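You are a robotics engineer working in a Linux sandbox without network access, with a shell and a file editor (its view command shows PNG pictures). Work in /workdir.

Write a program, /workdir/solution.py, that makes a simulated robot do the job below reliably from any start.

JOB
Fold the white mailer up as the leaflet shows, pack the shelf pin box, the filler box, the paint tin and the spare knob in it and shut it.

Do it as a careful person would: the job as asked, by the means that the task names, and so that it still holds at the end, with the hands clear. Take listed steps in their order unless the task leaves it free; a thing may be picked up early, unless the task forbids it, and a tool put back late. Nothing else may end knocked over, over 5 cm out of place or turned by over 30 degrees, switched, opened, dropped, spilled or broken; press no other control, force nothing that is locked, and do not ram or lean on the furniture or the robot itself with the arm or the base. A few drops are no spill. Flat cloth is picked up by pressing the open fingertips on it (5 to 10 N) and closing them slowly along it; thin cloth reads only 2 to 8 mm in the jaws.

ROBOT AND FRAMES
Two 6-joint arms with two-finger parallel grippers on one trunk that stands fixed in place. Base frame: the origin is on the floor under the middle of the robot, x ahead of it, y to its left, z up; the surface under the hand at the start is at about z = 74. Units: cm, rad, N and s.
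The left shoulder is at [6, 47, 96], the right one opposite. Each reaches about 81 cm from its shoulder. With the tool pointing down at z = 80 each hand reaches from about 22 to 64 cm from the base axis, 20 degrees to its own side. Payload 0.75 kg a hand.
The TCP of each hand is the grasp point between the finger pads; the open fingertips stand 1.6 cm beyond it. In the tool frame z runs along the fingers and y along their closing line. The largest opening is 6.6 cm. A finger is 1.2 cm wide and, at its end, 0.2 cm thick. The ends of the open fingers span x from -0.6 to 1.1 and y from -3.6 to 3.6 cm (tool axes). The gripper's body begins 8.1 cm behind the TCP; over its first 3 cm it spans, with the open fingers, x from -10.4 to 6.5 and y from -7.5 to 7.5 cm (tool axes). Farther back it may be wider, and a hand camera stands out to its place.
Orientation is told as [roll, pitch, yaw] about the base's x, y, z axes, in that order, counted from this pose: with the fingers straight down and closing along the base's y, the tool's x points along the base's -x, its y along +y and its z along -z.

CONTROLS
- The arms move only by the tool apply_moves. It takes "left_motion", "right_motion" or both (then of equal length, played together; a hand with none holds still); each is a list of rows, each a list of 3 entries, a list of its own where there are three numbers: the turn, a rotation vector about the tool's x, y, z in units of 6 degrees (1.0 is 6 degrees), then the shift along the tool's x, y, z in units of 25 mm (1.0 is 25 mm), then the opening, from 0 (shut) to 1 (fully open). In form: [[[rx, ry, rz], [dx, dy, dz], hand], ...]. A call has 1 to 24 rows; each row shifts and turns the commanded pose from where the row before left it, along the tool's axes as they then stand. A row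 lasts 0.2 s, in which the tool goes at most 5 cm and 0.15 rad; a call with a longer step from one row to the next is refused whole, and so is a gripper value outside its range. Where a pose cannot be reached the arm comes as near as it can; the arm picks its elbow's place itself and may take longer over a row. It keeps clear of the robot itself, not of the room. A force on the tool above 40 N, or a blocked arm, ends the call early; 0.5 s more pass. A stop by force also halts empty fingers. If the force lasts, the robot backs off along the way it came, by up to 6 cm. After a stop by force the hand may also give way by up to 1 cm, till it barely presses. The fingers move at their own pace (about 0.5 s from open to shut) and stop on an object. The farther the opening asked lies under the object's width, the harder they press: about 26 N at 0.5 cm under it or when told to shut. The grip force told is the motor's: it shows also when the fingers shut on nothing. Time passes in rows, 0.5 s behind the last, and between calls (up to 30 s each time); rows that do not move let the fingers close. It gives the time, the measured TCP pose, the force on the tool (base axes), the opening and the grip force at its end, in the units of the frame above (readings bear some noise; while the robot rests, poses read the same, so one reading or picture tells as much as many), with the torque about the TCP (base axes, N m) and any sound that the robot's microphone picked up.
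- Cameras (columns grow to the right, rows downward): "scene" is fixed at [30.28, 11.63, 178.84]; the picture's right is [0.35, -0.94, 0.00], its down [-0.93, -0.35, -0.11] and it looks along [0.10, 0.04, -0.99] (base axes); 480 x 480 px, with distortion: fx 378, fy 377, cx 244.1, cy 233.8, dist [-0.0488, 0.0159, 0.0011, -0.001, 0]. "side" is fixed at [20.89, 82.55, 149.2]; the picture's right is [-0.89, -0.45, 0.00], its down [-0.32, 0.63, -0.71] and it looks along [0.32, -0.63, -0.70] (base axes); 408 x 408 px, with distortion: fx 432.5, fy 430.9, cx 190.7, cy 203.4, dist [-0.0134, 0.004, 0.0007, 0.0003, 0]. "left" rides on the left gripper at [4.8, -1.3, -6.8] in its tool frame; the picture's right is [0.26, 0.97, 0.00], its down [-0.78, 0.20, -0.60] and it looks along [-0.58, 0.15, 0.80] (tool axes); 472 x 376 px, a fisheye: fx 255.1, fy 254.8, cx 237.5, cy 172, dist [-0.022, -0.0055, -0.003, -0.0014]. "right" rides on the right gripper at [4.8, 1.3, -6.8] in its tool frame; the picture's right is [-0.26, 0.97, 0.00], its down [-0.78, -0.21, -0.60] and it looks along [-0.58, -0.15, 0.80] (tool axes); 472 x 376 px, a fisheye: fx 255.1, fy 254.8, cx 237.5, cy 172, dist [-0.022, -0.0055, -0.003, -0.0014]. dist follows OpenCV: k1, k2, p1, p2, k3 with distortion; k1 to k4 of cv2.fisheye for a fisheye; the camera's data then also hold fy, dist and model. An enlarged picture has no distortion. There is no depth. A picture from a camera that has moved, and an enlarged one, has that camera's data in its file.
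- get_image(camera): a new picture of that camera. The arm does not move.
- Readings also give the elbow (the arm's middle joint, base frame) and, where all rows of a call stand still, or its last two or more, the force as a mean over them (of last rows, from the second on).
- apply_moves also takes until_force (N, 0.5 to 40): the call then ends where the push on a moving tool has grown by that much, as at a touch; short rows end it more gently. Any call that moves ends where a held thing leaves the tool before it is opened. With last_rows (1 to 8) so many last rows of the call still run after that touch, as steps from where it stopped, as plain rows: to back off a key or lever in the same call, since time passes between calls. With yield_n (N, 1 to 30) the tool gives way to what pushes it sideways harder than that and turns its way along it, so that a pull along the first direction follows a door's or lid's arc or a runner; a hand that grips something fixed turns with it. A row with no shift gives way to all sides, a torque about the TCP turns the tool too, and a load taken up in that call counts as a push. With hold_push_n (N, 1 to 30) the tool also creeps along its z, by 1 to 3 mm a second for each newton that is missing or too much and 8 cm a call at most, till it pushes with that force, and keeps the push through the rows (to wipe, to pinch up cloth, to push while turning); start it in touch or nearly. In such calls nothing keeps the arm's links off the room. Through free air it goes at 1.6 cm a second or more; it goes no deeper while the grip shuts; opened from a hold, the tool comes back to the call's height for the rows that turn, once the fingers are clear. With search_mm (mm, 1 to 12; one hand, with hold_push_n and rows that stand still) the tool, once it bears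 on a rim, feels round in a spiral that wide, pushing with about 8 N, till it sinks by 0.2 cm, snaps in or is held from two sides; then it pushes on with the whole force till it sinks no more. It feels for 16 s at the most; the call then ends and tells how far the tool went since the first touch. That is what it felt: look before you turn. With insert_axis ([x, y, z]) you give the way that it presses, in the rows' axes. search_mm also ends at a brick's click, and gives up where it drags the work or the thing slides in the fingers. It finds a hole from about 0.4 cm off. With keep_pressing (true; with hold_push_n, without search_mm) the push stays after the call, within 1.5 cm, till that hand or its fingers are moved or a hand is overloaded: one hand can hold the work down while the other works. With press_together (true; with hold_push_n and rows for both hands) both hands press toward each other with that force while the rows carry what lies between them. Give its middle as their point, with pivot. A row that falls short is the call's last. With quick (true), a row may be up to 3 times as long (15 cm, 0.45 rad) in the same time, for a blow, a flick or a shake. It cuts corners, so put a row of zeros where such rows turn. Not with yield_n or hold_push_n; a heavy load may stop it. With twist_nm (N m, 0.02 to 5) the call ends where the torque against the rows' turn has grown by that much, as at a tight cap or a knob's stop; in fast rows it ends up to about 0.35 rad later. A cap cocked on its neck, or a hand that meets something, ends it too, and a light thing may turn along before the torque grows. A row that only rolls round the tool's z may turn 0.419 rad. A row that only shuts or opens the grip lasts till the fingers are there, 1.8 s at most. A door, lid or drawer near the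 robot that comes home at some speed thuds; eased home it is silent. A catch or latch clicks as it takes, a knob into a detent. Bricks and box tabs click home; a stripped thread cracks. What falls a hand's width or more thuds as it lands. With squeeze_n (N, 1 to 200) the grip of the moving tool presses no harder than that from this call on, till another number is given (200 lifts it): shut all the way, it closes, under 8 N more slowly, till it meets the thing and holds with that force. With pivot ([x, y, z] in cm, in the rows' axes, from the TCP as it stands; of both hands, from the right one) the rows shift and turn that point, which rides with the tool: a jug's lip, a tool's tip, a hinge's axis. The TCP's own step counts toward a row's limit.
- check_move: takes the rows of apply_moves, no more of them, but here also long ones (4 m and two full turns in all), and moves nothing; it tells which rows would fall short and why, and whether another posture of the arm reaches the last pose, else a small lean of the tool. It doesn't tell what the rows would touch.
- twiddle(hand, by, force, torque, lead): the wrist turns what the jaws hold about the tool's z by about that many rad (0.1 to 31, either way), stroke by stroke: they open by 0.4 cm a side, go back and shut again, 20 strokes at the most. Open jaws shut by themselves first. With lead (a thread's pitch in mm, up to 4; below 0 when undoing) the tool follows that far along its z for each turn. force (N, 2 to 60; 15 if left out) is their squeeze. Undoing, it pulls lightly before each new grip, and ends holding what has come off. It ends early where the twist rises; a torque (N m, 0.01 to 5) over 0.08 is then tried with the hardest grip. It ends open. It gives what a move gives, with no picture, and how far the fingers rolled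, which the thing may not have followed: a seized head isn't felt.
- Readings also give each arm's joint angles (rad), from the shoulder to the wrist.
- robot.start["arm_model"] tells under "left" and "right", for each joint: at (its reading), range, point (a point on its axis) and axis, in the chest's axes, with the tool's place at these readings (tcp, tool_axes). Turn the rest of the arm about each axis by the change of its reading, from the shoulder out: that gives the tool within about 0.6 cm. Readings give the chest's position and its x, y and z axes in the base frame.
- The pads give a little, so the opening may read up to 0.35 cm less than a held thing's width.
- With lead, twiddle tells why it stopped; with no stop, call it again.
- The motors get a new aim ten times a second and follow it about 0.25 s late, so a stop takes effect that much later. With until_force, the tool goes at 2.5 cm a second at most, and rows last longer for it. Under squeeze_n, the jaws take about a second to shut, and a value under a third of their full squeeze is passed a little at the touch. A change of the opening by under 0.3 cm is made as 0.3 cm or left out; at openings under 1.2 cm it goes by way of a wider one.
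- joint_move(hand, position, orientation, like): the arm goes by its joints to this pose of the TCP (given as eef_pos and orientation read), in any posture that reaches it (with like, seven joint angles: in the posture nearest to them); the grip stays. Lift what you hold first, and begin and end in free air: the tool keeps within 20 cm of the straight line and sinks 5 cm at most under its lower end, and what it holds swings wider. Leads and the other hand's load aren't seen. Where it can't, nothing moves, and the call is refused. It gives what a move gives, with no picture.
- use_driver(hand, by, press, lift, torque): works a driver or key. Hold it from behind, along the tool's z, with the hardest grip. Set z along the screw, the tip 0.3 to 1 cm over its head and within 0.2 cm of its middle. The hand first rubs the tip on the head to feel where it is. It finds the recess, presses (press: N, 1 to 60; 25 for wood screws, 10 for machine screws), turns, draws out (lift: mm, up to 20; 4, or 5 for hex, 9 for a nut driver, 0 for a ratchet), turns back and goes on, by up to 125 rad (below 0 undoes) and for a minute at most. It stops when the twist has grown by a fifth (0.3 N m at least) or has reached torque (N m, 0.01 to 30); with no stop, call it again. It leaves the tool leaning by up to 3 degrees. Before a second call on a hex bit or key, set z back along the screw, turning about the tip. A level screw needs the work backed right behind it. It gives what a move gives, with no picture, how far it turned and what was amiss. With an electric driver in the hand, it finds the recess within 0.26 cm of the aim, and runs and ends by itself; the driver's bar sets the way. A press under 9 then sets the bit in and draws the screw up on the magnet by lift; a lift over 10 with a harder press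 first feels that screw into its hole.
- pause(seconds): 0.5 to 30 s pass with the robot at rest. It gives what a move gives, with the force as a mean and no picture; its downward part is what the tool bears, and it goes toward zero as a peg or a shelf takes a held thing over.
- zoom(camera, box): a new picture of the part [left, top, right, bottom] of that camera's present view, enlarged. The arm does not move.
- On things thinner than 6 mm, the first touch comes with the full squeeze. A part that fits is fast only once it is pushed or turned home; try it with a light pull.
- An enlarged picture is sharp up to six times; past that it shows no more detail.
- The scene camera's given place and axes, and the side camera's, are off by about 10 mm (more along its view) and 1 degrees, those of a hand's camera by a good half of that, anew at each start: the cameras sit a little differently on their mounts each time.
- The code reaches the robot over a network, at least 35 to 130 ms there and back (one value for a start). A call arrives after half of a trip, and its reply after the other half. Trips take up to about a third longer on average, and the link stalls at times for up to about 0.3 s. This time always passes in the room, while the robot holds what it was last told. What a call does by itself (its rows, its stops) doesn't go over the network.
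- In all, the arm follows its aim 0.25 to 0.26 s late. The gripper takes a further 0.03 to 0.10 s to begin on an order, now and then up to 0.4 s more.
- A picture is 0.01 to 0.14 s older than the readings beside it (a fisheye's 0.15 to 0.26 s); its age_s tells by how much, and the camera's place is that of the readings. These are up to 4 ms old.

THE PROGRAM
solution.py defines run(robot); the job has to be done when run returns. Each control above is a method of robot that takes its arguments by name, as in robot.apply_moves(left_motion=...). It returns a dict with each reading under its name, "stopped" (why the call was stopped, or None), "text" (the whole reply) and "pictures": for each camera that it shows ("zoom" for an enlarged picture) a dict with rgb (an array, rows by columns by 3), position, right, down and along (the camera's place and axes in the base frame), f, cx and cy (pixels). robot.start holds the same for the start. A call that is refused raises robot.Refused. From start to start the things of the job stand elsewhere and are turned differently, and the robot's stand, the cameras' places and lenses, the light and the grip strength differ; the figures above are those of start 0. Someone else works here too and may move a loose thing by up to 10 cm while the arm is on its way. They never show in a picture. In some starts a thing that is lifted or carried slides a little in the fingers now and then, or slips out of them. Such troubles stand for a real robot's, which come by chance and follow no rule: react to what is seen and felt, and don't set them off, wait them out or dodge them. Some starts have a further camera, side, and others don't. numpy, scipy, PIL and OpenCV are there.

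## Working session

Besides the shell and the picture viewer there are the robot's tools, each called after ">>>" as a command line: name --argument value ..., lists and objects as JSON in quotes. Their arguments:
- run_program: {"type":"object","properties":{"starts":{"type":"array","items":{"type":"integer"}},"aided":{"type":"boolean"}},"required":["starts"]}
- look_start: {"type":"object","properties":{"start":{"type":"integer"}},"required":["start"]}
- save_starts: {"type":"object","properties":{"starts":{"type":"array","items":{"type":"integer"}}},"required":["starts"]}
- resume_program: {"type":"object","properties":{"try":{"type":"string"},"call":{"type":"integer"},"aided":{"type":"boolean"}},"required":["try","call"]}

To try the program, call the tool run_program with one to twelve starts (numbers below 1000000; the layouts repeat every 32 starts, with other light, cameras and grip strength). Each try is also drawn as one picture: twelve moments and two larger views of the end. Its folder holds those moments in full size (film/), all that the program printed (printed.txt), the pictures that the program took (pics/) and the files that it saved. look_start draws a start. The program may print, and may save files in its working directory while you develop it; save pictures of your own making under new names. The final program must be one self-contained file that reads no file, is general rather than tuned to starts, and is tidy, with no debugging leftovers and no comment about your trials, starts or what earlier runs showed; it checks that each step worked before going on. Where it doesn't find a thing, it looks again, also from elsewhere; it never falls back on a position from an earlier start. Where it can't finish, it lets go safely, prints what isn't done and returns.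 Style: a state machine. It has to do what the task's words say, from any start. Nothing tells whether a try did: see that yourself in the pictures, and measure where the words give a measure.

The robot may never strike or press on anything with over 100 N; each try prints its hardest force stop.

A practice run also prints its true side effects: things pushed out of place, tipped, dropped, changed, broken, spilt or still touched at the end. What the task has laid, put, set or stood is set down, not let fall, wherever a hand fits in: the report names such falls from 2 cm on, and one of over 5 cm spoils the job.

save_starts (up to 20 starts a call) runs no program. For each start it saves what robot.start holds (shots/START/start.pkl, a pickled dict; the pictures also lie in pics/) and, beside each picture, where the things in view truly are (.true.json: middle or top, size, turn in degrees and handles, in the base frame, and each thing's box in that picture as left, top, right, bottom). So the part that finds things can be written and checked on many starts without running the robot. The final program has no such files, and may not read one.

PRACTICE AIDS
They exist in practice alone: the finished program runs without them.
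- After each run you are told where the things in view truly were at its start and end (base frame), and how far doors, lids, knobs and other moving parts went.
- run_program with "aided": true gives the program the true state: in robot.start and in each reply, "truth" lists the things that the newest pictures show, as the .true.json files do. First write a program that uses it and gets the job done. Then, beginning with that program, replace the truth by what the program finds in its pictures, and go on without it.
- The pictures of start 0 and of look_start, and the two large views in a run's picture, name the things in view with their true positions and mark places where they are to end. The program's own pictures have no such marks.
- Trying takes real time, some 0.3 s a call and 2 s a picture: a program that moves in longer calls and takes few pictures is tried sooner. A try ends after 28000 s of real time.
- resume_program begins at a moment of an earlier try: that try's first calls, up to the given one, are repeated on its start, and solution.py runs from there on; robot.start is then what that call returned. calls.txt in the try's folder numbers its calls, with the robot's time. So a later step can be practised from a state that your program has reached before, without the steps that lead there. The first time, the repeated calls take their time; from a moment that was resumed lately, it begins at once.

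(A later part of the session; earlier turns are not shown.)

```bash
cd /workdir && cat src/70_fold.py src/20_model.py
```

```text
# ---------------------------------------------------------------- folding

class Folder(Hands):

    def pry_strokes(self, angles, ears):
        """One fingertip presses behind a crease while the other lifts the ear's edge off the table."""
        strokes, leans = [], (0, 0, 10, 20, 30, 40)
        for name in ears:
            panel = PANELS[name]
            heel = np.array([7.44 * panel.out[0], 7.8 * np.sign(panel.crease[1]), 2 * HALF + .07])
            flat = about(heel, -2.8 * DEG * panel.axis) @ aimed(heel + panel.out * OPEN / 2, -EZ, panel.out)
            shapes = [{**angles, name: lean} for lean in leans]
            for T in both_ways(flat):
                poses = [shift(z=3 * (k == 0)) @ about(heel, panel.axis * lean * DEG) @ T for k, lean in enumerate(leans)]
                strokes.append(Stroke(poses, OPEN, shapes, (name, panel.parent), name=name, rests=[heel, heel + 7 * panel.out]))
        return strokes

    def best_pry(self, ears):
        """How to lift one of these ears or, while the mailer offers no grip, any ear that will give one."""
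        angles = self.box.angles
        if self.handles(angles):
            return self.choose(self.pry_strokes(angles, [ear for ear in ears if angles[ear] > 3] or ears))
        strokes = self.fitting(self.pry_strokes(angles, [ear for ear in EARS if max(angles[ear], angles[PANELS[ear].parent]) < RAISED]))
        strokes = sorted(self.possible(strokes, self.box.frame, 0), key=lambda stroke: (angles[stroke.name] < 3, stroke.name not in ears))
        for least, stroke in itertools.product((.12, 0, -.5), strokes):
            if self.handles({**angles, stroke.name: RAISED + 2}, least):
                return stroke
        raise Trouble('no ear is within reach')

    def land(self, arm, T, out):
        """Sets the fingertips down with a firm push, again until they stand where they should."""
        for _ in range(3):
            self.trace(arm, [shift(z=1.2) @ T], push=0)
            self.trace(arm, [T], push=7, speed=.3)
            arm.follow([arm.aim], push=np.clip(arm.push + .6 * (20 - arm.force[2]), 0, 12))
            servo = wrap(arm.links() - arm.aim)
            self.look(arm)
            miss = gap_between(T, self.box.hand(arm))
            print('    miss out %.2f along %.2f z %.2f tilt %.1f F %s push %.0f' % (miss[:3] @ out, miss[:3] @ np.cross(out, EZ), miss[2], miss[3:] @ np.cross(out, EZ) / DEG, arm.force.round(), arm.push))
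            if -.35 < miss[:3] @ out < .85 and np.linalg.norm(miss[:2]) < 1.1 and miss[2] < .17:
                return
            arm.bias += .3 * servo

    def pry(self, stroke):
        arm, panel, box = self.left, PANELS[stroke.name], self.box
        before = box.angles[stroke.name]
        self.reach(arm, stroke)
        self.land(arm, stroke.poses[1], panel.out)
        arm.leaning = True
        arm.jaws(2.6, 12, 5)
        T = arm.aimed_pose()
        heel = apply(T, [[0, -arm.gap / 2 * np.sign(stroke.poses[1, :3, 1] @ panel.out), 0]])[0]
        axis = box.frame[:3, :3] @ panel.axis
        arm.trace([shift(z=.15 * np.sin(a)) @ about(heel, axis * a) @ T for a in np.r_[2, np.linspace(6, 38, 7)] * DEG])
        arm.wait(2)
        self.note('lifted', snap=False)
        arm.relax()
        T = arm.aimed_pose()
        arm.trace([shift(z=z) @ T for z in (.5, 1, 1.5)] + [shift(z=3) @ T @ shift(z=-2)], [2.6, 2.6, OPEN, OPEN])
        box.disturb(1, 4)
        box.expect({stroke.name: max(before + 6, 12)}, 9)
        self.look(arm)

    def bend_strokes(self, angles, name, grips, names, there, back, rest, gap, **details):
        """Pinches a panel, takes creases through the angles there and eases them back to where they will rest."""
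        there, back = through(names, there), through(names, there[-1:] + back)
        return [pinch_stroke(angles, name, way, there + back, gap, peak=2 + len(there), rest=dict(zip(names, rest)), **details)
                for grip in grips for way in both_ways(grip)]

    def bend(self, stroke, push=8):
        arm = self.left
        self.pinch(arm, stroke)
        self.note('pinched', snap=False)
        self.trace(arm, stroke.poses[2:stroke.peak], 0, push=push)
        arm.wait(6)
        self.note('peak')
        self.trace(arm, stroke.poses[stroke.peak:], 0, push=push / 2)
        self.let_go(arm, stroke.gaps[0])
        self.check(arm, 12, 1, 6)

    def wall_strokes(self, angles, wall, n, top=151):
        """Stands a wall up by its raised ear: first half way, then well past upright, with the ear flattened."""
        ear, sx, sy = wall + ' ear ' + n, SIGN[n], PANELS[wall].out[1]
        now, raised = angles[wall], angles[ear]
        if now < 30:
            grips = [on_panel(ear, (sx * 11.3, sy * 8.5), slanted(sx, sy, slant)) for slant in (60, 70)]
            return self.bend_strokes(angles, ear, grips, [wall, ear], [(now, 52), (now + 10, 54), (70, 54)], [(38, 40)], (41, 31), 5.8)
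        steep = wall == 'front' and angles['back'] < 30
        ways = [(10.2, 9.3, 0), (10.2, 9.3, 15), (10.8, 9.4, 30)] if steep else [(11.2, 9.4, 40), (11.8, 9.1, 40), (11.4, 9.3, 50)]
        there = [(max(now, 48), min(raised, 14)), (max(now, 65) + 5, 5), (max(now + 10, 92), 2), (126, 0), (top, -16)]
        grips = [on_panel(ear, (sx * x, sy * y), slanted(sx, sy, slant)) for x, y, slant in ways]
        return self.bend_strokes(angles, ear, grips, [wall, ear], there, [(126, 0), (88, 3)], (sprung_back(top - 4), 3), 5)

    def holds(self, angles, n):
        """How the right hand can hold the mailer at the end opposite to side n: by the closed side, the ears or the flap."""
        sx, far = -SIGN[n], 'outer ' + OPPOSITE[n]
        if far in self.box.locked:
            turns = [leaning(lean, 90 - 90 * sx + aside, 0) for aside in (0, -20 * sx) for lean in (70, 58)]
            return np.array([pose(R, (sx * 8.49, -2, 6.1) - R @ FLANK) for R in turns])
        if max(angles[far], angles['outer ' + n]) > 10:
            turns = [leaning(lean, 90 - 90 * sx, 0) for lean in (66, 72)]
            return np.array([pose(R, (sx * 8.49, 0, 6.1) - R @ FLANK) for R in turns])
        return np.array([pose(leaning(lean, 90 - 90 * sx + aside, 0), (sx * x, 0, 2 * HALF + .5 * np.sin(lean * DEG)))
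                         for x in (12.5, 18.5) for lean in (20, 33, 45) for aside in (0, -25, 25)])

    def ear_strokes(self, angles, wall, n):
        """Pushes an ear round, well past square."""
        ear, sx, sy = wall + ' ear ' + n, SIGN[n], PANELS[wall].out[1]
        now = angles[wall]
        path = through([ear, wall], [(angles[ear], now), (angles[ear] + 25, now + 4), (110, now + 2), (153, now - 2)], 9)
        shapes, turned = [{**angles, **step} for step in path], np.array([step[ear] for step in path])
        ways = ([((20, -90), (32, 10), 180), ((30, -50), (32, 10), -45), ((40, -50), (32, 10), 135)] if wall == 'front' else
                [((48, azimuth), (35, -65), roll) for azimuth in (-30, -15) for roll in (-45, 45)])
        return [push_stroke(ear, (sx * 12.2, sy * 7.3), shapes, turning(first, last, roll, sx, turned / 153),
                            max((turned < 80).sum() - 1, 0), rest={ear: 88, wall: now - 4}, holds=self.holds(angles, n))
                for first, last, roll in ways]

    def sweep(self, stroke):
        arm = self.left
        self.reach(arm, stroke)
        self.trace(arm, stroke.poses[:stroke.peak], 0, speed=1.5)
        arm.wait(5)
        self.note('peak')
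        self.trace(arm, stroke.poses[stroke.peak:], 0)
        self.check(arm, 15, 1, 5)

    def tilt_strokes(self, angles, n):
        """Tips the mailer by its front wall onto a side's flap, which the table then creases."""
        sx, outer, strokes = SIGN[n], PANELS['outer ' + n], []
        tilts = np.r_[np.linspace(0, 50, 8), np.linspace(43, 0, 7)] * DEG
        for slant in (0, -20):
            for grip in both_ways(on_panel('front', (sx * 3, -8.8), slanted(sx, -1, slant))):
                stroke = pinch_stroke(angles, 'front', grip, [{'front': 91}] * len(tilts), 4, peak=10, rest={'outer ' + n: 23, 'front': 84})
                stroke.poses[2:] = np.array([about(outer.crease, -outer.axis * tilt) for tilt in tilts]) @ stroke.poses[2:]
                strokes.append(stroke)
        return strokes

    def side_turns(self, n, shapes):
        """For both ways round of the hand: where along the side it works, and its turns, upright at the end."""
        turned = [shape['outer ' + n] + shape['top ' + n] + shape['inner ' + n] for shape in shapes]
        return [(y, [spin(0, np.interp(now, (110, 160), (0, aslant)) * DEG)
                     @ leaning(np.interp(now, (105, 175), (38, 0)), 90 - 90 * SIGN[n], roll * SIGN[n]) for now in turned])
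                for roll, y, aslant in ((-90, -1.9, 0), (90, -3.2, 15))]

    def roll_strokes(self, angles, n):
        """The inner finger wipes the wall's top over the ears and takes the inner wall down; the outer one backs it."""
        sx, names = SIGN[n], side_names(n)
        angles = {**angles, 'front': 90, 'back': 89}
        start = [angles[name] for name in names]
        path = through(names + ['at'], [(*start, 19.5), (max(start[0], 55), start[1] + 4, start[2] + 4, 18.6), (90, start[1] + 8, start[2] + 8, 17.8),
                                        (90, 88, min(start[2] + 14, 72), 18), (90, 90, max(start[2], 55), 18.6), (90, 90, 74, 18.9)], 5)
        shapes, strokes = [{**angles, **step} for step in path], []
        for y, turns in self.side_turns(n, shapes):
            poses, gaps = [], []
            for shape, R in zip(shapes, turns):
                T, now = bearing(names[2], (sx * shape['at'], y), shape, R), sum(shape[name] for name in names)
                T[2, 3] = max(T[2, 3], .8)
                gaps.append(np.clip(np.interp(now, (150, 185, 225), (7.6, 11, 9.05)) - sx * T[0, 3], 0, OPEN))
                poses.append(T @ shift(y=gaps[-1] / 2 * np.sign(sx * R[0, 1])))
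            strokes.append(Stroke([shift(3.5 * sx, 0, 2) @ poses[0], shift(x=1.5 * sx) @ poses[0], *poses], [0, 0] + gaps, [angles] * 2 + shapes,
                                  names + ['front ear ' + n, 'back ear ' + n], name=names[2], holds=self.holds(angles, n),
                                  rest=dict(zip(names, (52, 45, 50)))))
        return strokes

    def square_walls(self, stroke, n):
        """The holding hand draws the walls upright by side n's ears; it sits down anew where these have slipped away."""
        box, slack = self.box, None
        for _ in range(8):
            self.look(self.left)
            if box.angles['front'] > 86 and 85.5 < box.angles['back'] < 89.5:
                return
            now = ear_tops(box.angles, n)[1] - self.right.grip
            if slack is not None and now > slack + .6:
                self.hold(stroke)
                slack = None
            else:
                slack = now if slack is None else slack
                self.draw_walls(n, {wall: min(goal, box.angles[wall] + 9) for wall, goal in (('front', 90.5), ('back', 87.5))})
        raise Trouble('the walls do not stand upright')

    def roll(self, stroke):
        arm, box = self.left, self.box
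        far = OPPOSITE[stroke.name[-1]]
        self.release()
        self.travel(arm, box.frame @ shift(stroke.poses[-1, 0, 3] * .7, -1, 13) @ stroke.poses[-1], OPEN, stroke.wrist)
        self.look(arm)
        self.hold(stroke)
        if box.locked:
            self.look(arm)
        else:
            self.square_walls(stroke, far)
        self.travel(arm, box.frame @ stroke.poses[0], 0, stroke.wrist)
        self.undertake(closed_side(stroke.name[-1]), {**stroke.rest, 'front': 84, 'back': 80})
        arm.clicks = 0
        for part in np.array_split(np.arange(len(stroke.poses)), 3):
            self.trace(arm, stroke.poses[part], stroke.gaps[part], speed=.7)
            self.note('roll ' + '/'.join('%.0f' % stroke.shapes[part[-1]][k] for k in stroke.touch[:3]))
        self.click(stroke)

    def click(self, stroke):
        """Squeezes the inner wall's foot against the outer wall, so that its tabs slide over the slots, and pushes them in."""
        arm, box, n = self.left, self.box, stroke.name[-1]
        sx = SIGN[n]
        R = spin(1, -3 * sx * DEG) @ stroke.poses[-1, :3, :3]
        y = stroke.poses[-1, 1, 3]
        for height in (1, .6, .3):
            self.trace(arm, [pose(R, (sx * 7.5, y, height))], 3.4, push=0, speed=.4)
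            self.note('low', snap=False)
            self.trace(arm, [pose(R, (sx * 8.5, y, height + .1))], .9, speed=.15, squeeze_n=40)
            arm.jaws(0, 40, 6)
            self.note('squeezed')
            if arm.clicks < 2:
                arm.jaws(0, 7, 4)
                self.trace(arm, [pose(R, (sx * 8.5, y, height - .4))], push=12, speed=.1)
                self.note('pushed', snap=False)
            if arm.clicks > 1:
                break
        if arm.clicks > 1:
            box.lock(closed_side(n))
        self.let_go(arm, 3, 7)
        self.release()
        self.check(arm, 10, hidden=['top ' + n, 'front ear ' + n, 'back ear ' + n])


# ---------------------------------------------------------------- the mailer

HALF = .15


class Panel:
    """A piece of the blank, as it lies when flat: its crease, its cut edges and its outline."""

    def __init__(self, parent, crease, out, cuts, outline=None):
        self.parent = parent
        self.crease = np.array([*crease, HALF])
        self.out = np.array([*out, 0.])
        self.axis = np.cross(self.out, EZ)
        self.cuts = [np.array(c, float) for c in cuts]
        corners = np.vstack(self.cuts) if outline is None else np.array(outline)
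        self.outline = cv2.convexHull(corners.astype(np.float32))[:, 0].astype(float)


def make_panels():
    def mirror(line, sx, sy):
        return [(sx * x, sy * y) for x, y in (line if sx * sy > 0 else line[::-1])]

    def oblong(x0, x1, y0, y1):
        return [(x0, y0), (x1, y0), (x1, y1), (x0, y1)]

    slot = [(7.97, 1.72), (7.97, 3.98), (8.43, 3.98), (8.43, 1.72), (7.97, 1.72)]
    notch = [(-1.08 * np.cos(t), -11.2 + 1.08 * np.sin(t)) for t in np.linspace(0, np.pi, 7)]
    tuck = [(7.31, 21.85), (7.27, 25.03), (6.96, 25.97), (6.12, 26.76), (5.04, 27.05)]
    ear = [(8.6, 5.77), (13.16, 5.77), (13.53, 6.14), (13.54, 9.44), (11.05, 10.86), (8.6, 11.04)]
    wing = [(7.82, 11.57), (8.7, 11.77), (9.75, 12.38), (10.75, 13.31), (11.77, 14.61), (12.66, 16),
            (12.68, 19.42), (7.82, 21.13)]
    inner = [(20.99, 1.98), (21.28, 2.07), (21.28, 3.6), (20.99, 3.69), (20.99, 4.83), (15.31, 5.12)]
    panels = {
        'floor': Panel(None, (0, 0), (1, 0), [mirror(slot, a, b) for a in (1, -1) for b in (1, -1)],
                       oblong(-8.83, 8.83, -5.4, 5.4)),
        'front': Panel('floor', (0, -5.4), (0, -1), [[(-8.5, -11.2), *notch, (8.5, -11.2)]],
                       oblong(-8.5, 8.5, -11.2, -5.4)),
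        'back': Panel('floor', (0, 5.4), (0, 1), [], oblong(-8.5, 8.5, 5.4, 11.2)),
        'lid': Panel('back', (0, 11.2), (0, 1), [], oblong(-7.75, 7.75, 11.2, 21.7)),
        'tuck': Panel('lid', (0, 21.7), (0, 1), [tuck + mirror(tuck, -1, 1)])}
    for s, n in ((1, 'R'), (-1, 'L')):
        panels['front ear ' + n] = Panel('front', (s * 8.49, -8), (s, 0), [mirror(ear, s, -1)])
        panels['back ear ' + n] = Panel('back', (s * 8.49, 8), (s, 0), [mirror(ear, s, 1)])
        panels['wing ' + n] = Panel('lid', (s * 7.75, 16), (s, 0), [mirror(wing, s, 1)])
        panels['outer ' + n] = Panel('floor', (s * 8.83, 0), (s, 0),
                                     [mirror([(14.64, 5.55), (8.83, 5.55)], s, b) for b in (1, -1)])
        panels['top ' + n] = Panel('outer ' + n, (s * 14.64, 0), (s, 0), [], oblong(s * 14.64, s * 15.31, -5.15, 5.15))
        panels['inner ' + n] = Panel('top ' + n, (s * 15.31, 0), (s, 0), [mirror(mirror(inner, 1, -1) + inner, s, 1)])
    return panels


PANELS = make_panels()
NAMES = list(PANELS)
INDEX = {name: i for i, name in enumerate(NAMES)}
SIGN = {'R': 1, 'L': -1}
EARS = [name for name in NAMES if ' ear ' in name]
RAISED = 19.5    # a finger fits under a panel that stands this steep
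OPPOSITE = {'R': 'L', 'L': 'R'}


def side_names(n):
    return ['outer ' + n, 'top ' + n, 'inner ' + n]


def closed_side(n):
    return {**dict.fromkeys(['front', 'back', 'front ear ' + n, 'back ear ' + n, 'outer ' + n], 89.5), 'top ' + n: 84, 'inner ' + n: 96}


def carried_by(name):
    """Which panels turn along when this one's crease is folded."""
    def hangs(n):
        return n == name or n is not None and hangs(PANELS[n].parent)
    return np.array([hangs(n) for n in NAMES])


CARRIED = np.array([carried_by(name) for name in NAMES])


@functools.lru_cache(20000)
def folded(name, angle):
    return about(PANELS[name].crease, PANELS[name].axis * angle * DEG)


def placed(angles):
    """Each panel's move from the flat blank into the mailer's frame; angles in degrees by name."""
    moves = [np.eye(4)]
    for name in NAMES[1:]:
        moves.append(moves[INDEX[PANELS[name].parent]] @ folded(name, float(angles.get(name, 0))))
    return np.array(moves)


def moved(moves, points, owner):
    return np.einsum('nij,nj->ni', moves[owner, :3, :3], points) + moves[owner, :3, 3]


def within(outline, xy, margin=0.):
    edge = unit(np.roll(outline, -1, 0) - outline)
    return (edge[:, 0] * (xy[:, None, 1] - outline[:, 1]) - edge[:, 1] * (xy[:, None, 0] - outline[:, 0]) >= margin).all(1)


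def along_lines(lines, step):
    """Points on lines of the flat blank, with the outward normals there."""
    points, normals = [], []
    for line in lines:
        for a, b in zip(line[:-1], line[1:]):
            length = np.linalg.norm(b - a)
            if length > .4:
                n = max(1, int(length / step))
                points += [[*(a + (k + .5) / n * (b - a)), HALF] for k in range(n)]
                normals += [[(b - a)[1] / length, (a - b)[0] / length, 0]] * n
    return np.reshape(points, (-1, 3)), np.reshape(normals, (-1, 3))


def card_points(step):
    """Points all over the card, and the panel of each."""
    grid = np.stack(np.meshgrid(np.arange(-21, 21.1, step), np.arange(-11, 27, step)), -1).reshape(-1, 2)
    parts = [np.vstack([np.insert(grid[within(p.outline, grid, .3)], 2, HALF, 1), np.insert(p.outline, 2, HALF, 1),
                        along_lines([np.vstack([p.outline, p.outline[:1]])], step * .7)[0]]) for p in PANELS.values()]
    return np.vstack(parts), np.repeat(np.arange(len(parts)), [len(p) for p in parts])


CARD, CARD_OWNER = card_points(1.5)


def card(angles):
    return moved(placed(angles), CARD, CARD_OWNER)


def faces(angles):
    return [apply(move, np.insert(panel.outline, 2, HALF, 1)) for move, panel in zip(placed(angles), PANELS.values())]


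def on_panel(name, tip, toward_wrist):
    """The hand's pose, on the flat blank, for a pinch of that panel by its faces."""
    return aimed([*tip, HALF], -np.array([*toward_wrist, 0.]), EZ)


def sprung_back(angle):
    """Where a crease comes to rest after it was held at this angle."""
    return max(0., min(angle - 16, .59 * angle))
```

```bash
cd /workdir && cat src/40_arm.py src/45_room.py src/50_plan.py
```

```text
# ---------------------------------------------------------------- driving an arm

STIFFNESS = np.array([43, 265, 227, 35, 100, 35])
BACKLASH = -np.array([.15, .07, .15, .3, .17, .38]) * DEG


class Trouble(Exception):
    """A step went wrong in a way that calls for letting go and looking again."""


class Unseen(Trouble):
    """A picture does not show the mailer as it was expected."""


def servo_lag(q, heading):
    """How far the joints rest from their command, by weight and by friction against their last heading."""
    hand = (spin(1, q[1] + q[2]) @ spin(2, q[3]) @ spin(1, q[4]))[0, 2]
    elbow = np.sin(q[1] + q[2]) + .35 * hand
    shoulder = elbow + 1.3 * np.sin(q[1] + CRANK)
    weight = np.array([0, 11.5 * shoulder, 16 * elbow - 4.5, 0, 4 * hand, 0])
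    return 1e-3 * (weight - heading * np.array([5.2, 2 + 5.7 * shoulder, 6.5, 2, 1, 4]))


class Arm:
    """Moves one arm by joint aims, leading the command by what the soft joints lag."""

    def __init__(self, robot, side):
        self.robot, self.side = robot, side
        self.offset = np.zeros(6)    # the joints' true angles less their readings
        self.trim = np.zeros(6)      # what the last picture showed beyond that
        self.bias = np.zeros(6)      # the lag that the model misses
        self.heading = np.zeros(6)
        self.push = 0.               # downward force, in N
        self.leaning = False         # keeps the big joints' friction lead as it is
        self.gripping = False
        self.seen = False
        self.adrift = False          # a stop has left the command only roughly known
        self.partner = None
        self.clicks = 0
        self.read(robot.start)
        self.grip = min(self.gap, OPEN)
        self.mount = self.sample = None

    def read(self, reply):
        R = Rotation.from_euler('xyz', reply[self.side + '_orientation']).as_matrix() @ DOWN
        self.reading = pose(R, reply[self.side + '_eef_pos'] + R @ TIP)
        self.wrist = 1 if reply[self.side + '_joint angles'][5] > 0 else -1
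        self.q = inverse(self.side, self.reading, self.wrist)
        self.gap = reply[self.side + '_opening']
        self.force, self.torque = (np.array(reply[self.side + name]) for name in ('_wrist_force', '_torque'))
        self.clicks += ''.join(re.findall(r'heard:.*', reply.get('text', ''))).count('click')

    def swing(self, q):
        """Goes by the joints, which also gives the arm a known command."""
        T = forward(self.side, q)
        angles = Rotation.from_matrix(T[:3, :3] @ DOWN).as_euler('xyz')
        reply = self.robot.joint_move(hand=self.side, position=apply(T, [-TIP])[0].tolist(), orientation=angles.tolist(),
                                      like=np.insert(q * [-1, 1, 1, -1, 1, -1], 2, 0).tolist())
        self.read(reply)
        self.command, self.aim, self.heading, self.bias, self.adrift = T, self.q.copy(), np.zeros(6), np.zeros(6), False
        if reply['stopped']:
            self.halted(reply)
            raise Trouble(reply['stopped'])

    def halted(self, reply):
        """A stop sets the commands of both arms to where the hands are."""
        self.partner.read(reply)
        for arm in (self, self.partner):
            arm.command, arm.adrift = arm.reading, True

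    def relax(self):
        self.push, self.leaning, self.gripping = 0., False, False

    def resync(self):
        self.swing(inverse(self.side, shift(z=1) @ self.reading, self.wrist))

    def cross(self, q, gap):
        """Goes to joint angles through free air, swinging where the wrist passes its straight position."""
        if q[4] * self.aim[4] < 0:
            near, far = (self.aim + (q - self.aim) * np.clip((s * STRAIGHT * self.wrist - self.aim[4]) / (q[4] - self.aim[4]), 0, 1)
                         for s in (1, -1))
            self.follow([near], gap, speed=4.5, turn=.14)
            self.swing(far)
        self.follow([q], gap, speed=4.5, turn=.14)

    def links(self):
        return self.q + BACKLASH * self.heading

    def pose(self):
        """Where the hand truly is, as well as is known."""
        return nudged(forward(self.side, self.links() + self.offset), self.trim)

    def aimed_pose(self):
        return nudged(forward(self.side, self.aim + self.offset), self.trim)

    def aim_for(self, T, wrist=None):
        return inverse(self.side, nudged(T, -self.trim), wrist or self.wrist) - self.offset

    def learn_lag(self):
        self.bias += wrap(self.links() - self.aim)

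    def settle(self, within=.35):
        """Makes up for what the hand, in free air, has come to rest off its aim."""
        if np.linalg.norm(gap_between(self.pose(), self.aimed_pose())[:3]) > within:
            self.learn_lag()
            self.follow([self.aim] * 2)

    def level(self):
        """Rocks the pressing hand until both of its open fingers bear."""
        step, last = .9 * DEG, 0
        for _ in range(9):
            T = self.aimed_pose()
            axis = unit(np.cross(T[:3, 1], EZ))
            twist = self.torque @ axis
            if abs(twist) < .25:
                break
            step, last = step / (1 + (twist * last < 0)), twist
            self.trace([about(T[:3, 3], axis * step * np.sign(twist)) @ T] * 2)

    def commanded(self, q, last):
        step = q - last
        step[:3] *= not self.leaning
        self.heading = np.clip(self.heading + step / .001, -1, 1)
        lead = -BACKLASH * self.heading - servo_lag(q, self.heading) - self.bias
        return forward(self.side, q + lead - tip_jacobian(self.side, q)[2] * self.push / 100 / STIFFNESS)

    def follow(self, aims, gaps=None, push=None, speed=2., turn=.1, **options):
        """Goes through joint aims, at most speed (cm) and turn (rad) a row, with these jaw gaps and pushes."""
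        gaps = np.broadcast_to(self.grip if gaps is None else gaps, len(aims))
        pushes = np.broadcast_to(self.push if push is None else push, len(aims))
        if joint_room(np.array(aims)).min() < -.17:
            raise Trouble('a pose is out of reach')
        targets = []
        for q, gap, self.push in zip(aims, gaps, pushes):
            q0, gap0 = self.aim, self.grip
            way = forward(self.side, np.linspace(q0, q, 9))
            steps = np.array([gap_between(a, b) for a, b in zip(way, way[1:])])
            n = int(8 * max(np.linalg.norm(steps[:, :3], axis=1).max() / speed,
                            np.linalg.norm(steps[:, 3:], axis=1).max() / turn)) + 1
            for f in (np.arange(n) + 1) / n:
                target = self.commanded(q0 + f * (q - q0), self.aim)
                self.aim, self.grip = q0 + f * (q - q0), gap0 + f * (gap - gap0)
                targets.append((target, self.grip))
        self.play(targets, options)

    def play(self, targets, options):
        """Sends commanded poses and gaps as rows; it goes on after card has left fingers that were not to hold it."""
        while targets:
            rows, done, command = [], [], self.command
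            for k, (target, gap) in enumerate(targets):
                way = between(command, target, 4.6, .145)
                if len(rows) + len(way) > 24:
                    break
                for T in way:
                    step = shift(*TIP) @ inv(command) @ T @ shift(*-TIP)
                    rows.append([(rotvec(step[:3, :3]) / (6 * DEG)).tolist(), (step[:3, 3] / 2.5).tolist(),
                                 float(np.clip(gap / OPEN, 0, 1))])
                    command = T
                    done.append(k + 1)
            reply = self.robot.apply_moves(**{self.side + '_motion': rows}, **options)
            self.read(reply)
            self.command, why, row = command, reply['stopped'], len(rows)
            if why:
                self.halted(reply)
                if self.gripping or 'left the tool' not in why:
                    self.relax()
                    self.aim = self.links()
                    raise Trouble(why)
                if self.partner.push:
                    self.partner.follow([self.partner.aim] * 2)
                row = min(row, int(next(iter(re.findall(r'row (\d+)', why)), row)))
            targets = targets[max(done[row - 1] - bool(why), 1):]

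    def trace(self, poses, gaps=None, **options):
        """Goes through poses in the base frame."""
        self.follow(self.aim_for(np.array(poses)), gaps, **options)

    def line(self, T, gap=None, **options):
        way = between(self.aimed_pose(), T, options.get('speed', 2.) * .95, options.get('turn', .1) * .95)
        self.trace(way, np.linspace(self.grip, self.grip if gap is None else gap, len(way) + 1)[1:], **options)

    def jaws(self, gap, squeeze=200, rows=3):
        self.follow([self.aim] * rows, gap, squeeze_n=squeeze)

    def wait(self, seconds):
        self.read(self.robot.pause(seconds=seconds))

    def calibrate(self):
        self.resync()
        self.jaws(OPEN)
        self.sample = self.picture()
        self.mount = find_mount(self.sample, self.side, self.gap)

    def picture(self):
        """A picture is older than the readings, so the hand has to rest first."""
        self.wait(.5)
        return self.robot.get_image(camera=self.side)['pictures'][self.side]

    def outline(self):
        return arm_outline(self.side, self.q + self.offset, self.gap)


# ---------------------------------------------------------------- keeping track of the mailer

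LEAST_SHARE = .5    # of the edges that a picture should show


class Tracker:
    """Estimates the mailer's place and folds, and the arms' joint offsets, from the hand cameras."""

    def __init__(self, arms):
        self.arms = arms
        self.x = np.zeros(16)    # the mailer's x, y, yaw and height, then each arm's offsets
        self.P = np.diag(np.r_[1, 1, 1, .2, np.tile(np.array([.6, .6, .8, 1.5, 1.5, 1.5]) * DEG, 2)] ** 2)
        self.angles = dict.fromkeys(NAMES[1:], 0.)
        self.doubt = dict.fromkeys(NAMES[1:], .3)
        self.slide = np.zeros(3)
        self.outcomes = []    # the folds that the last stroke may have left
        self.locked = set()   # creases that the closed sides hold fast

    @property
    def spot(self):
        return self.x[:3]

    @property
    def frame(self):
        return shift(z=self.x[3]) @ on_table(self.x[:3])

    def disturb(self, cm, degrees, spot=None):
        """The mailer may have slid and turned by about this much."""
        if spot is not None:
            self.x[:3] = spot
        self.slide = np.hypot(self.slide, [cm, cm, degrees * DEG])

    def expect(self, angles, doubt):
        for name in set(angles) - self.locked:
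            self.angles[name], self.doubt[name] = angles[name], doubt

    def lock(self, angles):
        self.expect(angles, 1)
        self.locked |= set(angles)

    def hand(self, arm):
        return inv(self.frame) @ arm.pose()

    def prior(self, arm, hand, folds=()):
        loose = np.r_[[.5] * 3, [1.3 * DEG] * 3] * (1 if arm.seen else 2)
        spread = np.r_[self.slide + 1e-3, loose, np.array(list(self.doubt.values())) * DEG]
        return hand @ arm.mount, hand[:3, 3], {**self.angles, **{name: folds[name] for name in set(folds) - self.locked}}, spread

    def fit(self, arm, picture):
        """The best fit over the possible outcomes; None if there is none."""
        fitters = [EdgeFit(picture, *self.prior(arm, self.hand(arm), folds)) for folds in self.outcomes or [{}]]
        fits = [dict(fit, fitter=fitter, spot=self.spot.copy()) for fitter in fitters for fit in [fitter.solve()] if fit]
        return max(fits, key=lambda fit: fit['score'], default=None)

    def search(self, arm, picture):
        """The same, but where the mailer may have moved far, it is also sought by its silhouette."""
        spot, slide = self.spot.copy(), self.slide
        fits = [self.fit(arm, picture)]
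        if slide[0] > 2:
            view = TopView(picture, arm.pose() @ arm.mount)
            self.x[:3], _ = view.find(view.white, faces(self.angles), spot, 12, spot[2] + np.arange(-24, 25, 4) * DEG)
            self.slide = np.array([1.2, 1.2, 4 * DEG])
            fits.append(self.fit(arm, picture))
            self.x[:3], self.slide = spot, slide
        return max(filter(None, fits), key=lambda fit: fit['score'], default=None)

    def look(self, arm):
        """Takes a picture with this hand and, if the mailer is recognised in it, updates everything."""
        fit = self.search(arm, arm.picture())
        if fit is None or fit['share'] < LEAST_SHARE or fit['good'].sum() < 15:
            return False
        self.x[:3] = fit['spot']
        move, angles = fit['fitter'].state(fit['z'])
        for name, sd in zip(NAMES[1:], np.sqrt(np.diag(fit['covariance'])[9:]) / DEG):
            due, found = (fit[key][fit['owner'] == INDEX[name]].sum() for key in ('weight', 'good'))
            doubt = self.doubt[name]
            if due > 8 and found < .22 * due:    # the panel is not where it is thought to be
                angles[name], doubt = self.angles[name], min(30, max(1.3 * doubt, 6 + .3 * abs(self.angles[name])))
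            elif sd < .5 * doubt:
                doubt = max(1.5 * sd, .3 + .01 * angles[name])
            self.expect({name: angles[name]}, doubt)
        unsure = [{name: angle for name, angle in folds.items() if self.doubt[name] > 5} for folds in self.outcomes]
        self.outcomes = [folds for folds in unsure if folds]
        hand = self.hand(arm)
        A = np.c_[np.array([[1, 0, 0, 0, 0, 0], [0, 1, 0, 0, 0, 0], [-hand[1, 3], hand[0, 3], 0, 0, 0, 1]]).T, np.eye(6)]
        self.update(arm, move @ hand, A @ fit['covariance'][:9, :9] @ A.T)
        return True

    def update(self, arm, hand, noise):
        own = slice(4, 10) if arm.side == 'left' else slice(10, 16)

        def predicted(x):
            return inv(shift(z=x[3]) @ on_table(x[:3])) @ forward(arm.side, arm.links() + x[own])

        self.P[:3, :3] += np.diag(self.slide ** 2)
        now = predicted(self.x)
        H = np.stack([gap_between(now, predicted(self.x + e)) / 1e-5 for e in 1e-5 * np.eye(16)], 1)
        S = H @ self.P @ H.T + noise + np.diag(np.r_[[.2] * 3, [.5 * DEG] * 3] ** 2)
        gain = self.P @ H.T @ np.linalg.inv(S)
        self.x += gain @ gap_between(now, hand)
        self.P -= gain @ H @ self.P
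        self.slide = np.zeros(3)
        self.arms['left'].offset, self.arms['right'].offset = self.x[4:10].copy(), self.x[10:].copy()
        arm.trim = gap_between(forward(arm.side, arm.links() + arm.offset), self.frame @ hand)
        arm.seen = True


# ---------------------------------------------------------------- the table from above

CELL = .5
GRID = np.stack(np.meshgrid(np.arange(10, 95, CELL), np.arange(-50, 90, CELL), [TABLE], indexing='ij'), -1)[:, :, 0]
TRAY = np.array([(-8.5, -10, 1), (8.5, -10, 1), (8.5, 10, 1), (-8.5, 10, 1)])
STAND_FRONT = 17.5    # nothing on the table may come nearer to the robot's stand


def cells(points):
    return (points[..., :2] - GRID[0, 0, :2]) / CELL


def opened(mask, size):
    return cv2.morphologyEx(mask.astype(np.uint8), cv2.MORPH_OPEN, disc(size)) > 0


def grown(mask, size):
    return cv2.dilate(mask.astype(np.uint8), disc(size)) > 0


class TopView:
    """A picture laid on the table's plane and sorted into wood, white card and blue tray."""

    def __init__(self, picture, camera):
        self.eye = camera[:3, 3]
        pixels = project(picture, camera, GRID)
        self.seen = ((pixels > 0) & (pixels < np.array(picture['rgb'].shape[1::-1]) - 1)).all(-1)
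        self.rgb = sample(cv2.GaussianBlur(picture['rgb'].astype(np.float32), (0, 0), .7), pixels) + 4
        warmth, bright = np.log(self.rgb[..., 0] / self.rgb[..., 2]), self.rgb.mean(-1)
        middle = self.seen & (abs(GRID[..., 0] - 50) < 15) & (abs(GRID[..., 1] - 15) < 50)
        lit = middle & (bright > .6 * np.percentile(bright[middle], 80))
        pale, warm = np.percentile(warmth[lit], [5, 75])
        level = np.median(bright[lit & (warmth > (pale + warm) / 2)])
        self.wood = self.seen & (warmth > .5 * pale + .5 * warm) & (bright > .3 * level)
        self.blue = self.seen & (warmth < pale - .25)
        self.white = self.seen & ~self.wood & ~self.blue & (bright > .68 * level)

    def cover(self, polygons):
        """The cells that polygons in the base frame hide in this view."""
        mask = np.zeros(GRID.shape[:2], np.uint8)
        for points in polygons:
            points = self.eye + (points - self.eye) * (self.eye[2] - TABLE) / np.maximum(self.eye[2] - points[:, 2:], 3)
            cv2.fillPoly(mask, [(cells(points)[:, ::-1] * 8).round().astype(np.int32)], 1, shift=3)
        return mask > 0

    def find(self, colour, polygons, near, radius, yaws):
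        """The spot within the radius where a thing's silhouette fits best, and how well it fits (up to 1)."""
        evidence = (2. * colour - self.wood - self.white - self.blue).astype(np.float32)
        allowed = np.linalg.norm(GRID[..., :2] - near[:2], axis=-1) < radius
        i, j = cells(np.asarray(near, float)).round().astype(int)
        fits = []
        for yaw in yaws:
            inside = self.cover([apply(on_table([*GRID[i, j, :2], yaw]), polygon) for polygon in polygons])
            border = grown(inside, 11) & ~inside
            kernel = (inside / inside.sum() - border / border.sum()).astype(np.float32) / 2
            score = cv2.filter2D(evidence, -1, kernel, anchor=(int(j), int(i)), borderType=cv2.BORDER_CONSTANT) * allowed
            at = np.unravel_index(score.argmax(), score.shape)
            fits.append((score[at], *GRID[at][:2], yaw))
        return np.array(max(fits)[1:]), max(fits)[0]


class Room:
    """Where the table begins and what else stands on it."""

    def __init__(self, view, spot, angles):
        mailer = grown(view.cover([apply(on_table(spot), face) for face in faces(angles)]), 9)
        known = view.seen & ~mailer & (abs(GRID[..., 1] - 20) < 45)
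        wooden = (view.wood & known).sum(1) > .35 * known.sum(1)
        self.front = GRID[np.convolve(wooden, np.ones(8), 'valid').argmax(), 0, 0]
        self.tray, score = view.find(view.blue, [TRAY], (42, -14), 30, np.arange(0, 180, 5) * DEG)
        if score < .25:
            raise Trouble('the tray is not in sight')
        low = view.cover([apply(on_table(self.tray), TRAY * [1.05, 1.05, 0])])
        tall = opened(view.white & ~mailer & ~grown(low, 5) & (GRID[..., 0] > self.front + 3), 3)
        tall = opened(cv2.morphologyEx(tall.astype(np.uint8), cv2.MORPH_CLOSE, disc(9)), 9)
        self.free, self.free_above = (cv2.distanceTransform((~taken).astype(np.uint8), cv2.DIST_L2, 3) * CELL for taken in (low | tall, tall))
        rim = np.unique((GRID[tall & grown(~tall, 3)] / 3).round(), axis=0) * [3, 3, 0]
        self.tall = np.vstack([rim + (TABLE + z) * EZ for z in range(0, 30, 4)])
        self.points = np.vstack([self.tall, GRID[::4, ::4][low[::4, ::4]] + 2.6 * EZ])

    def margin(self, angles, frames):
        """How well the mailer, so folded, stands on the table and clear of other things in each of the frames."""
        points = card(angles)
        stands = apply(frames, np.vstack([np.insert(PANELS['floor'].outline, 2, 0, 1), points.mean(0) * 1.5]))
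        margins = [stands[..., 0].min(-1) - self.front - .5]
        for part, free in ((points[points[:, 2] < 2.2], self.free), (points, self.free_above)):
            rim = cv2.convexHull(part[:, :2].astype(np.float32))[:, 0].astype(float)
            outline = np.vstack([rim, along_lines([np.vstack([rim, rim[:1]])], 5)[0][:, :2]])
            outline = apply(frames, part[np.linalg.norm(outline[:, None] - part[:, :2], axis=-1).argmin(1)])
            at = np.clip(cells(outline).round().astype(int), 0, np.array(free.shape) - 1)
            margins += [free[at[..., 0], at[..., 1]].min(-1) - 1.5, outline[..., 0].min(-1) - STAND_FRONT]
        return np.min(margins, 0)


# ---------------------------------------------------------------- planning

HAND_FRONT = 19.5    # no hand may come nearer to the robot's stand
ARM_RADIUS = 3.5


class Stroke:
    """A hand's way in the mailer's frame: poses, jaw gaps, the mailer's folds at each, and what the fingers may touch."""

    def __init__(self, poses, gaps, shapes, touch=(), **details):
        self.wrist = 1
        self.holds = None    # poses in which the right hand may hold the mailer meanwhile
        self.rest = {}       # the folds that the stroke should leave
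        self.poses = np.array(poses)
        self.gaps = np.broadcast_to(gaps, len(poses))
        self.shapes = shapes if isinstance(shapes, list) else [shapes] * len(poses)
        self.touch = touch
        self.keys = np.unique(np.linspace(0, len(poses) - 1, 14).round().astype(int))
        self.__dict__.update(details)

    def other_wrist(self):
        twin = copy.copy(self)
        twin.wrist = -self.wrist
        return twin

    def clearance(self, side):
        """How far the hand keeps from the table and from the card that it is not meant to touch."""
        untouched = ~np.isin(CARD_OWNER, [INDEX[name] for name in self.touch])
        least = apply(self.poses, body_corners(side))[..., 2].min()
        for k in self.keys:
            points = apply(inv(self.poses[k]), card(self.shapes[k]))
            least = min(least, body_distance(side, points).min() - HALF,
                        finger_distance(points[untouched], self.gaps[k]).min() - HALF + .5)
        return least


def stand_room(side, T):
    """How far hands at these poses keep from the robot's own stand."""
    corners = np.insert(np.vstack([body_corners(side), finger_corners(OPEN)]), 3, 1, 1)
    x, z = (corners @ T[..., axis, :].reshape(-1, 4).T for axis in (0, 2))
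    return np.maximum(x - HAND_FRONT, z - 104).min(0).reshape(T.shape[:-2])


def reach_margin(side, poses, wrist):
    """How well an arm can follow poses (..., k, 4, 4) without a jump; positive if it can."""
    q = inverse(side, poses, wrist)
    margin = np.minimum(joint_room(q), stand_room(side, poses) / 20).min(-1)
    return np.where(abs(np.diff(q, axis=-2)).max((-1, -2), initial=0) < 1.2, margin, -1)


def arm_distance(side, q, points):
    elbow, wrist = elbow_and_wrist(side, q)
    return np.minimum(segment_distance(elbow, wrist, points).min(-1),
                      segment_distance(0 * elbow + SHOULDER[side], elbow, points).min(-1)) - ARM_RADIUS


def free_distance(side, q, gap, points):
    """How far the whole arm, at each of the joint angles q, keeps from the points and the table."""
    T = forward(side, q)
    local = apply(inv(T), points)
    lowest = apply(T, np.vstack([body_corners(side), finger_corners(gap)]))[..., 2].min(-1) - TABLE
    return np.min([body_distance(side, local).min(-1), finger_distance(local, gap).min(-1),
                   arm_distance(side, q, points), lowest, stand_room(side, T) + 2.5], 0)


def route(side, start, goal, gap, points, want, rng):
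    """Joint angles that lead from start to goal clear of the points; None if no way is found."""
    ends = free_distance(side, np.array([start, goal]), gap, points)
    tips = forward(side, np.array([start, goal]))

    def clear(way):
        steps = np.vstack([np.linspace(a, b, int(abs(b - a) @ [25, 25, 20, 10, 10, 6]) + 6) for a, b in zip(way, way[1:])])
        for q in (steps[5::16], steps[3::4], steps):
            near = np.linalg.norm(forward(side, q)[:, None, :3, 3] - tips[:, :3, 3], axis=-1)
            need = np.minimum(want, (ends - .15 + .15 * np.maximum(near - 4 * (ends < .6), 0)).min(1)) + 3 * (abs(q[:, 4]) < STRAIGHT - .1)
            if (free_distance(side, q, gap, points) < need).any():
                return False
        return True

    if clear([start, goal]):
        return [goal]
    ways = []
    for size in np.repeat([4, 8, 13, 20, 28], 60):
        vias = [nudged(T @ shift(z=-rng.uniform(0, size / 2)),
                       np.r_[rng.normal(0, size / 4, 2), rng.uniform(0, size), rng.normal(0, size / 100, 3)]) for T in tips]
        vias = np.array([inverse(side, T, np.sign(q[4])) for T, q in zip(vias, (start, goal))])
        ways += [np.array([start, *v, goal]) for v in (vias, vias[:1], vias[1:]) if joint_room(v).min() > -.05]
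    ways.sort(key=lambda way: np.linalg.norm(np.diff(way, axis=0) * [4, 4, 3, 1, 1.5, .7], axis=1).sum())
    return next((list(way[1:]) for way in ways if clear(way)), None)


SPOTS = np.stack(np.meshgrid(np.arange(26., 59, 2), np.arange(6., 63, 2), np.arange(-180, 180, 10) * DEG, indexing='ij'), -1)
SPOT_FRAMES = on_table(SPOTS)


def spot_cell(spot):
    cell = np.round((spot - SPOTS[0, 0, 0]) / [2, 2, 10 * DEG]).astype(int)
    return (*np.clip(cell[:2], 0, np.array(SPOTS.shape[:2]) - 1), cell[2] % SPOTS.shape[2])


def spread_from(start, cost, q):
    """The least cost of dragging from the start cell to each cell, and each cell's step back."""
    steps = [(i, j, k) for i in (-1, 0, 1) for j in (-1, 0, 1) for k in (-1, 0, 1) if i or j or k]
    prices = []
    for step in steps:
        price = cost * np.linalg.norm(step) + np.where(abs(q - np.roll(q, step, (0, 1, 2))).max(-1) < 1, 0, np.inf)
        if step[0]:
            price[0 if step[0] > 0 else -1] = np.inf
        if step[1]:
            price[:, 0 if step[1] > 0 else -1] = np.inf
        prices.append(price)
    total, back = np.full(cost.shape, np.inf), np.zeros(cost.shape + (3,), int)
    total[start], changed = 0, True
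    while changed:
        changed = False
        for step, price in zip(steps, prices):
            offer = np.roll(total, step, (0, 1, 2)) + price
            better = offer < total - 1e-6
            total[better], back[better] = offer[better], step
            changed |= better.any()
    return total, back
```

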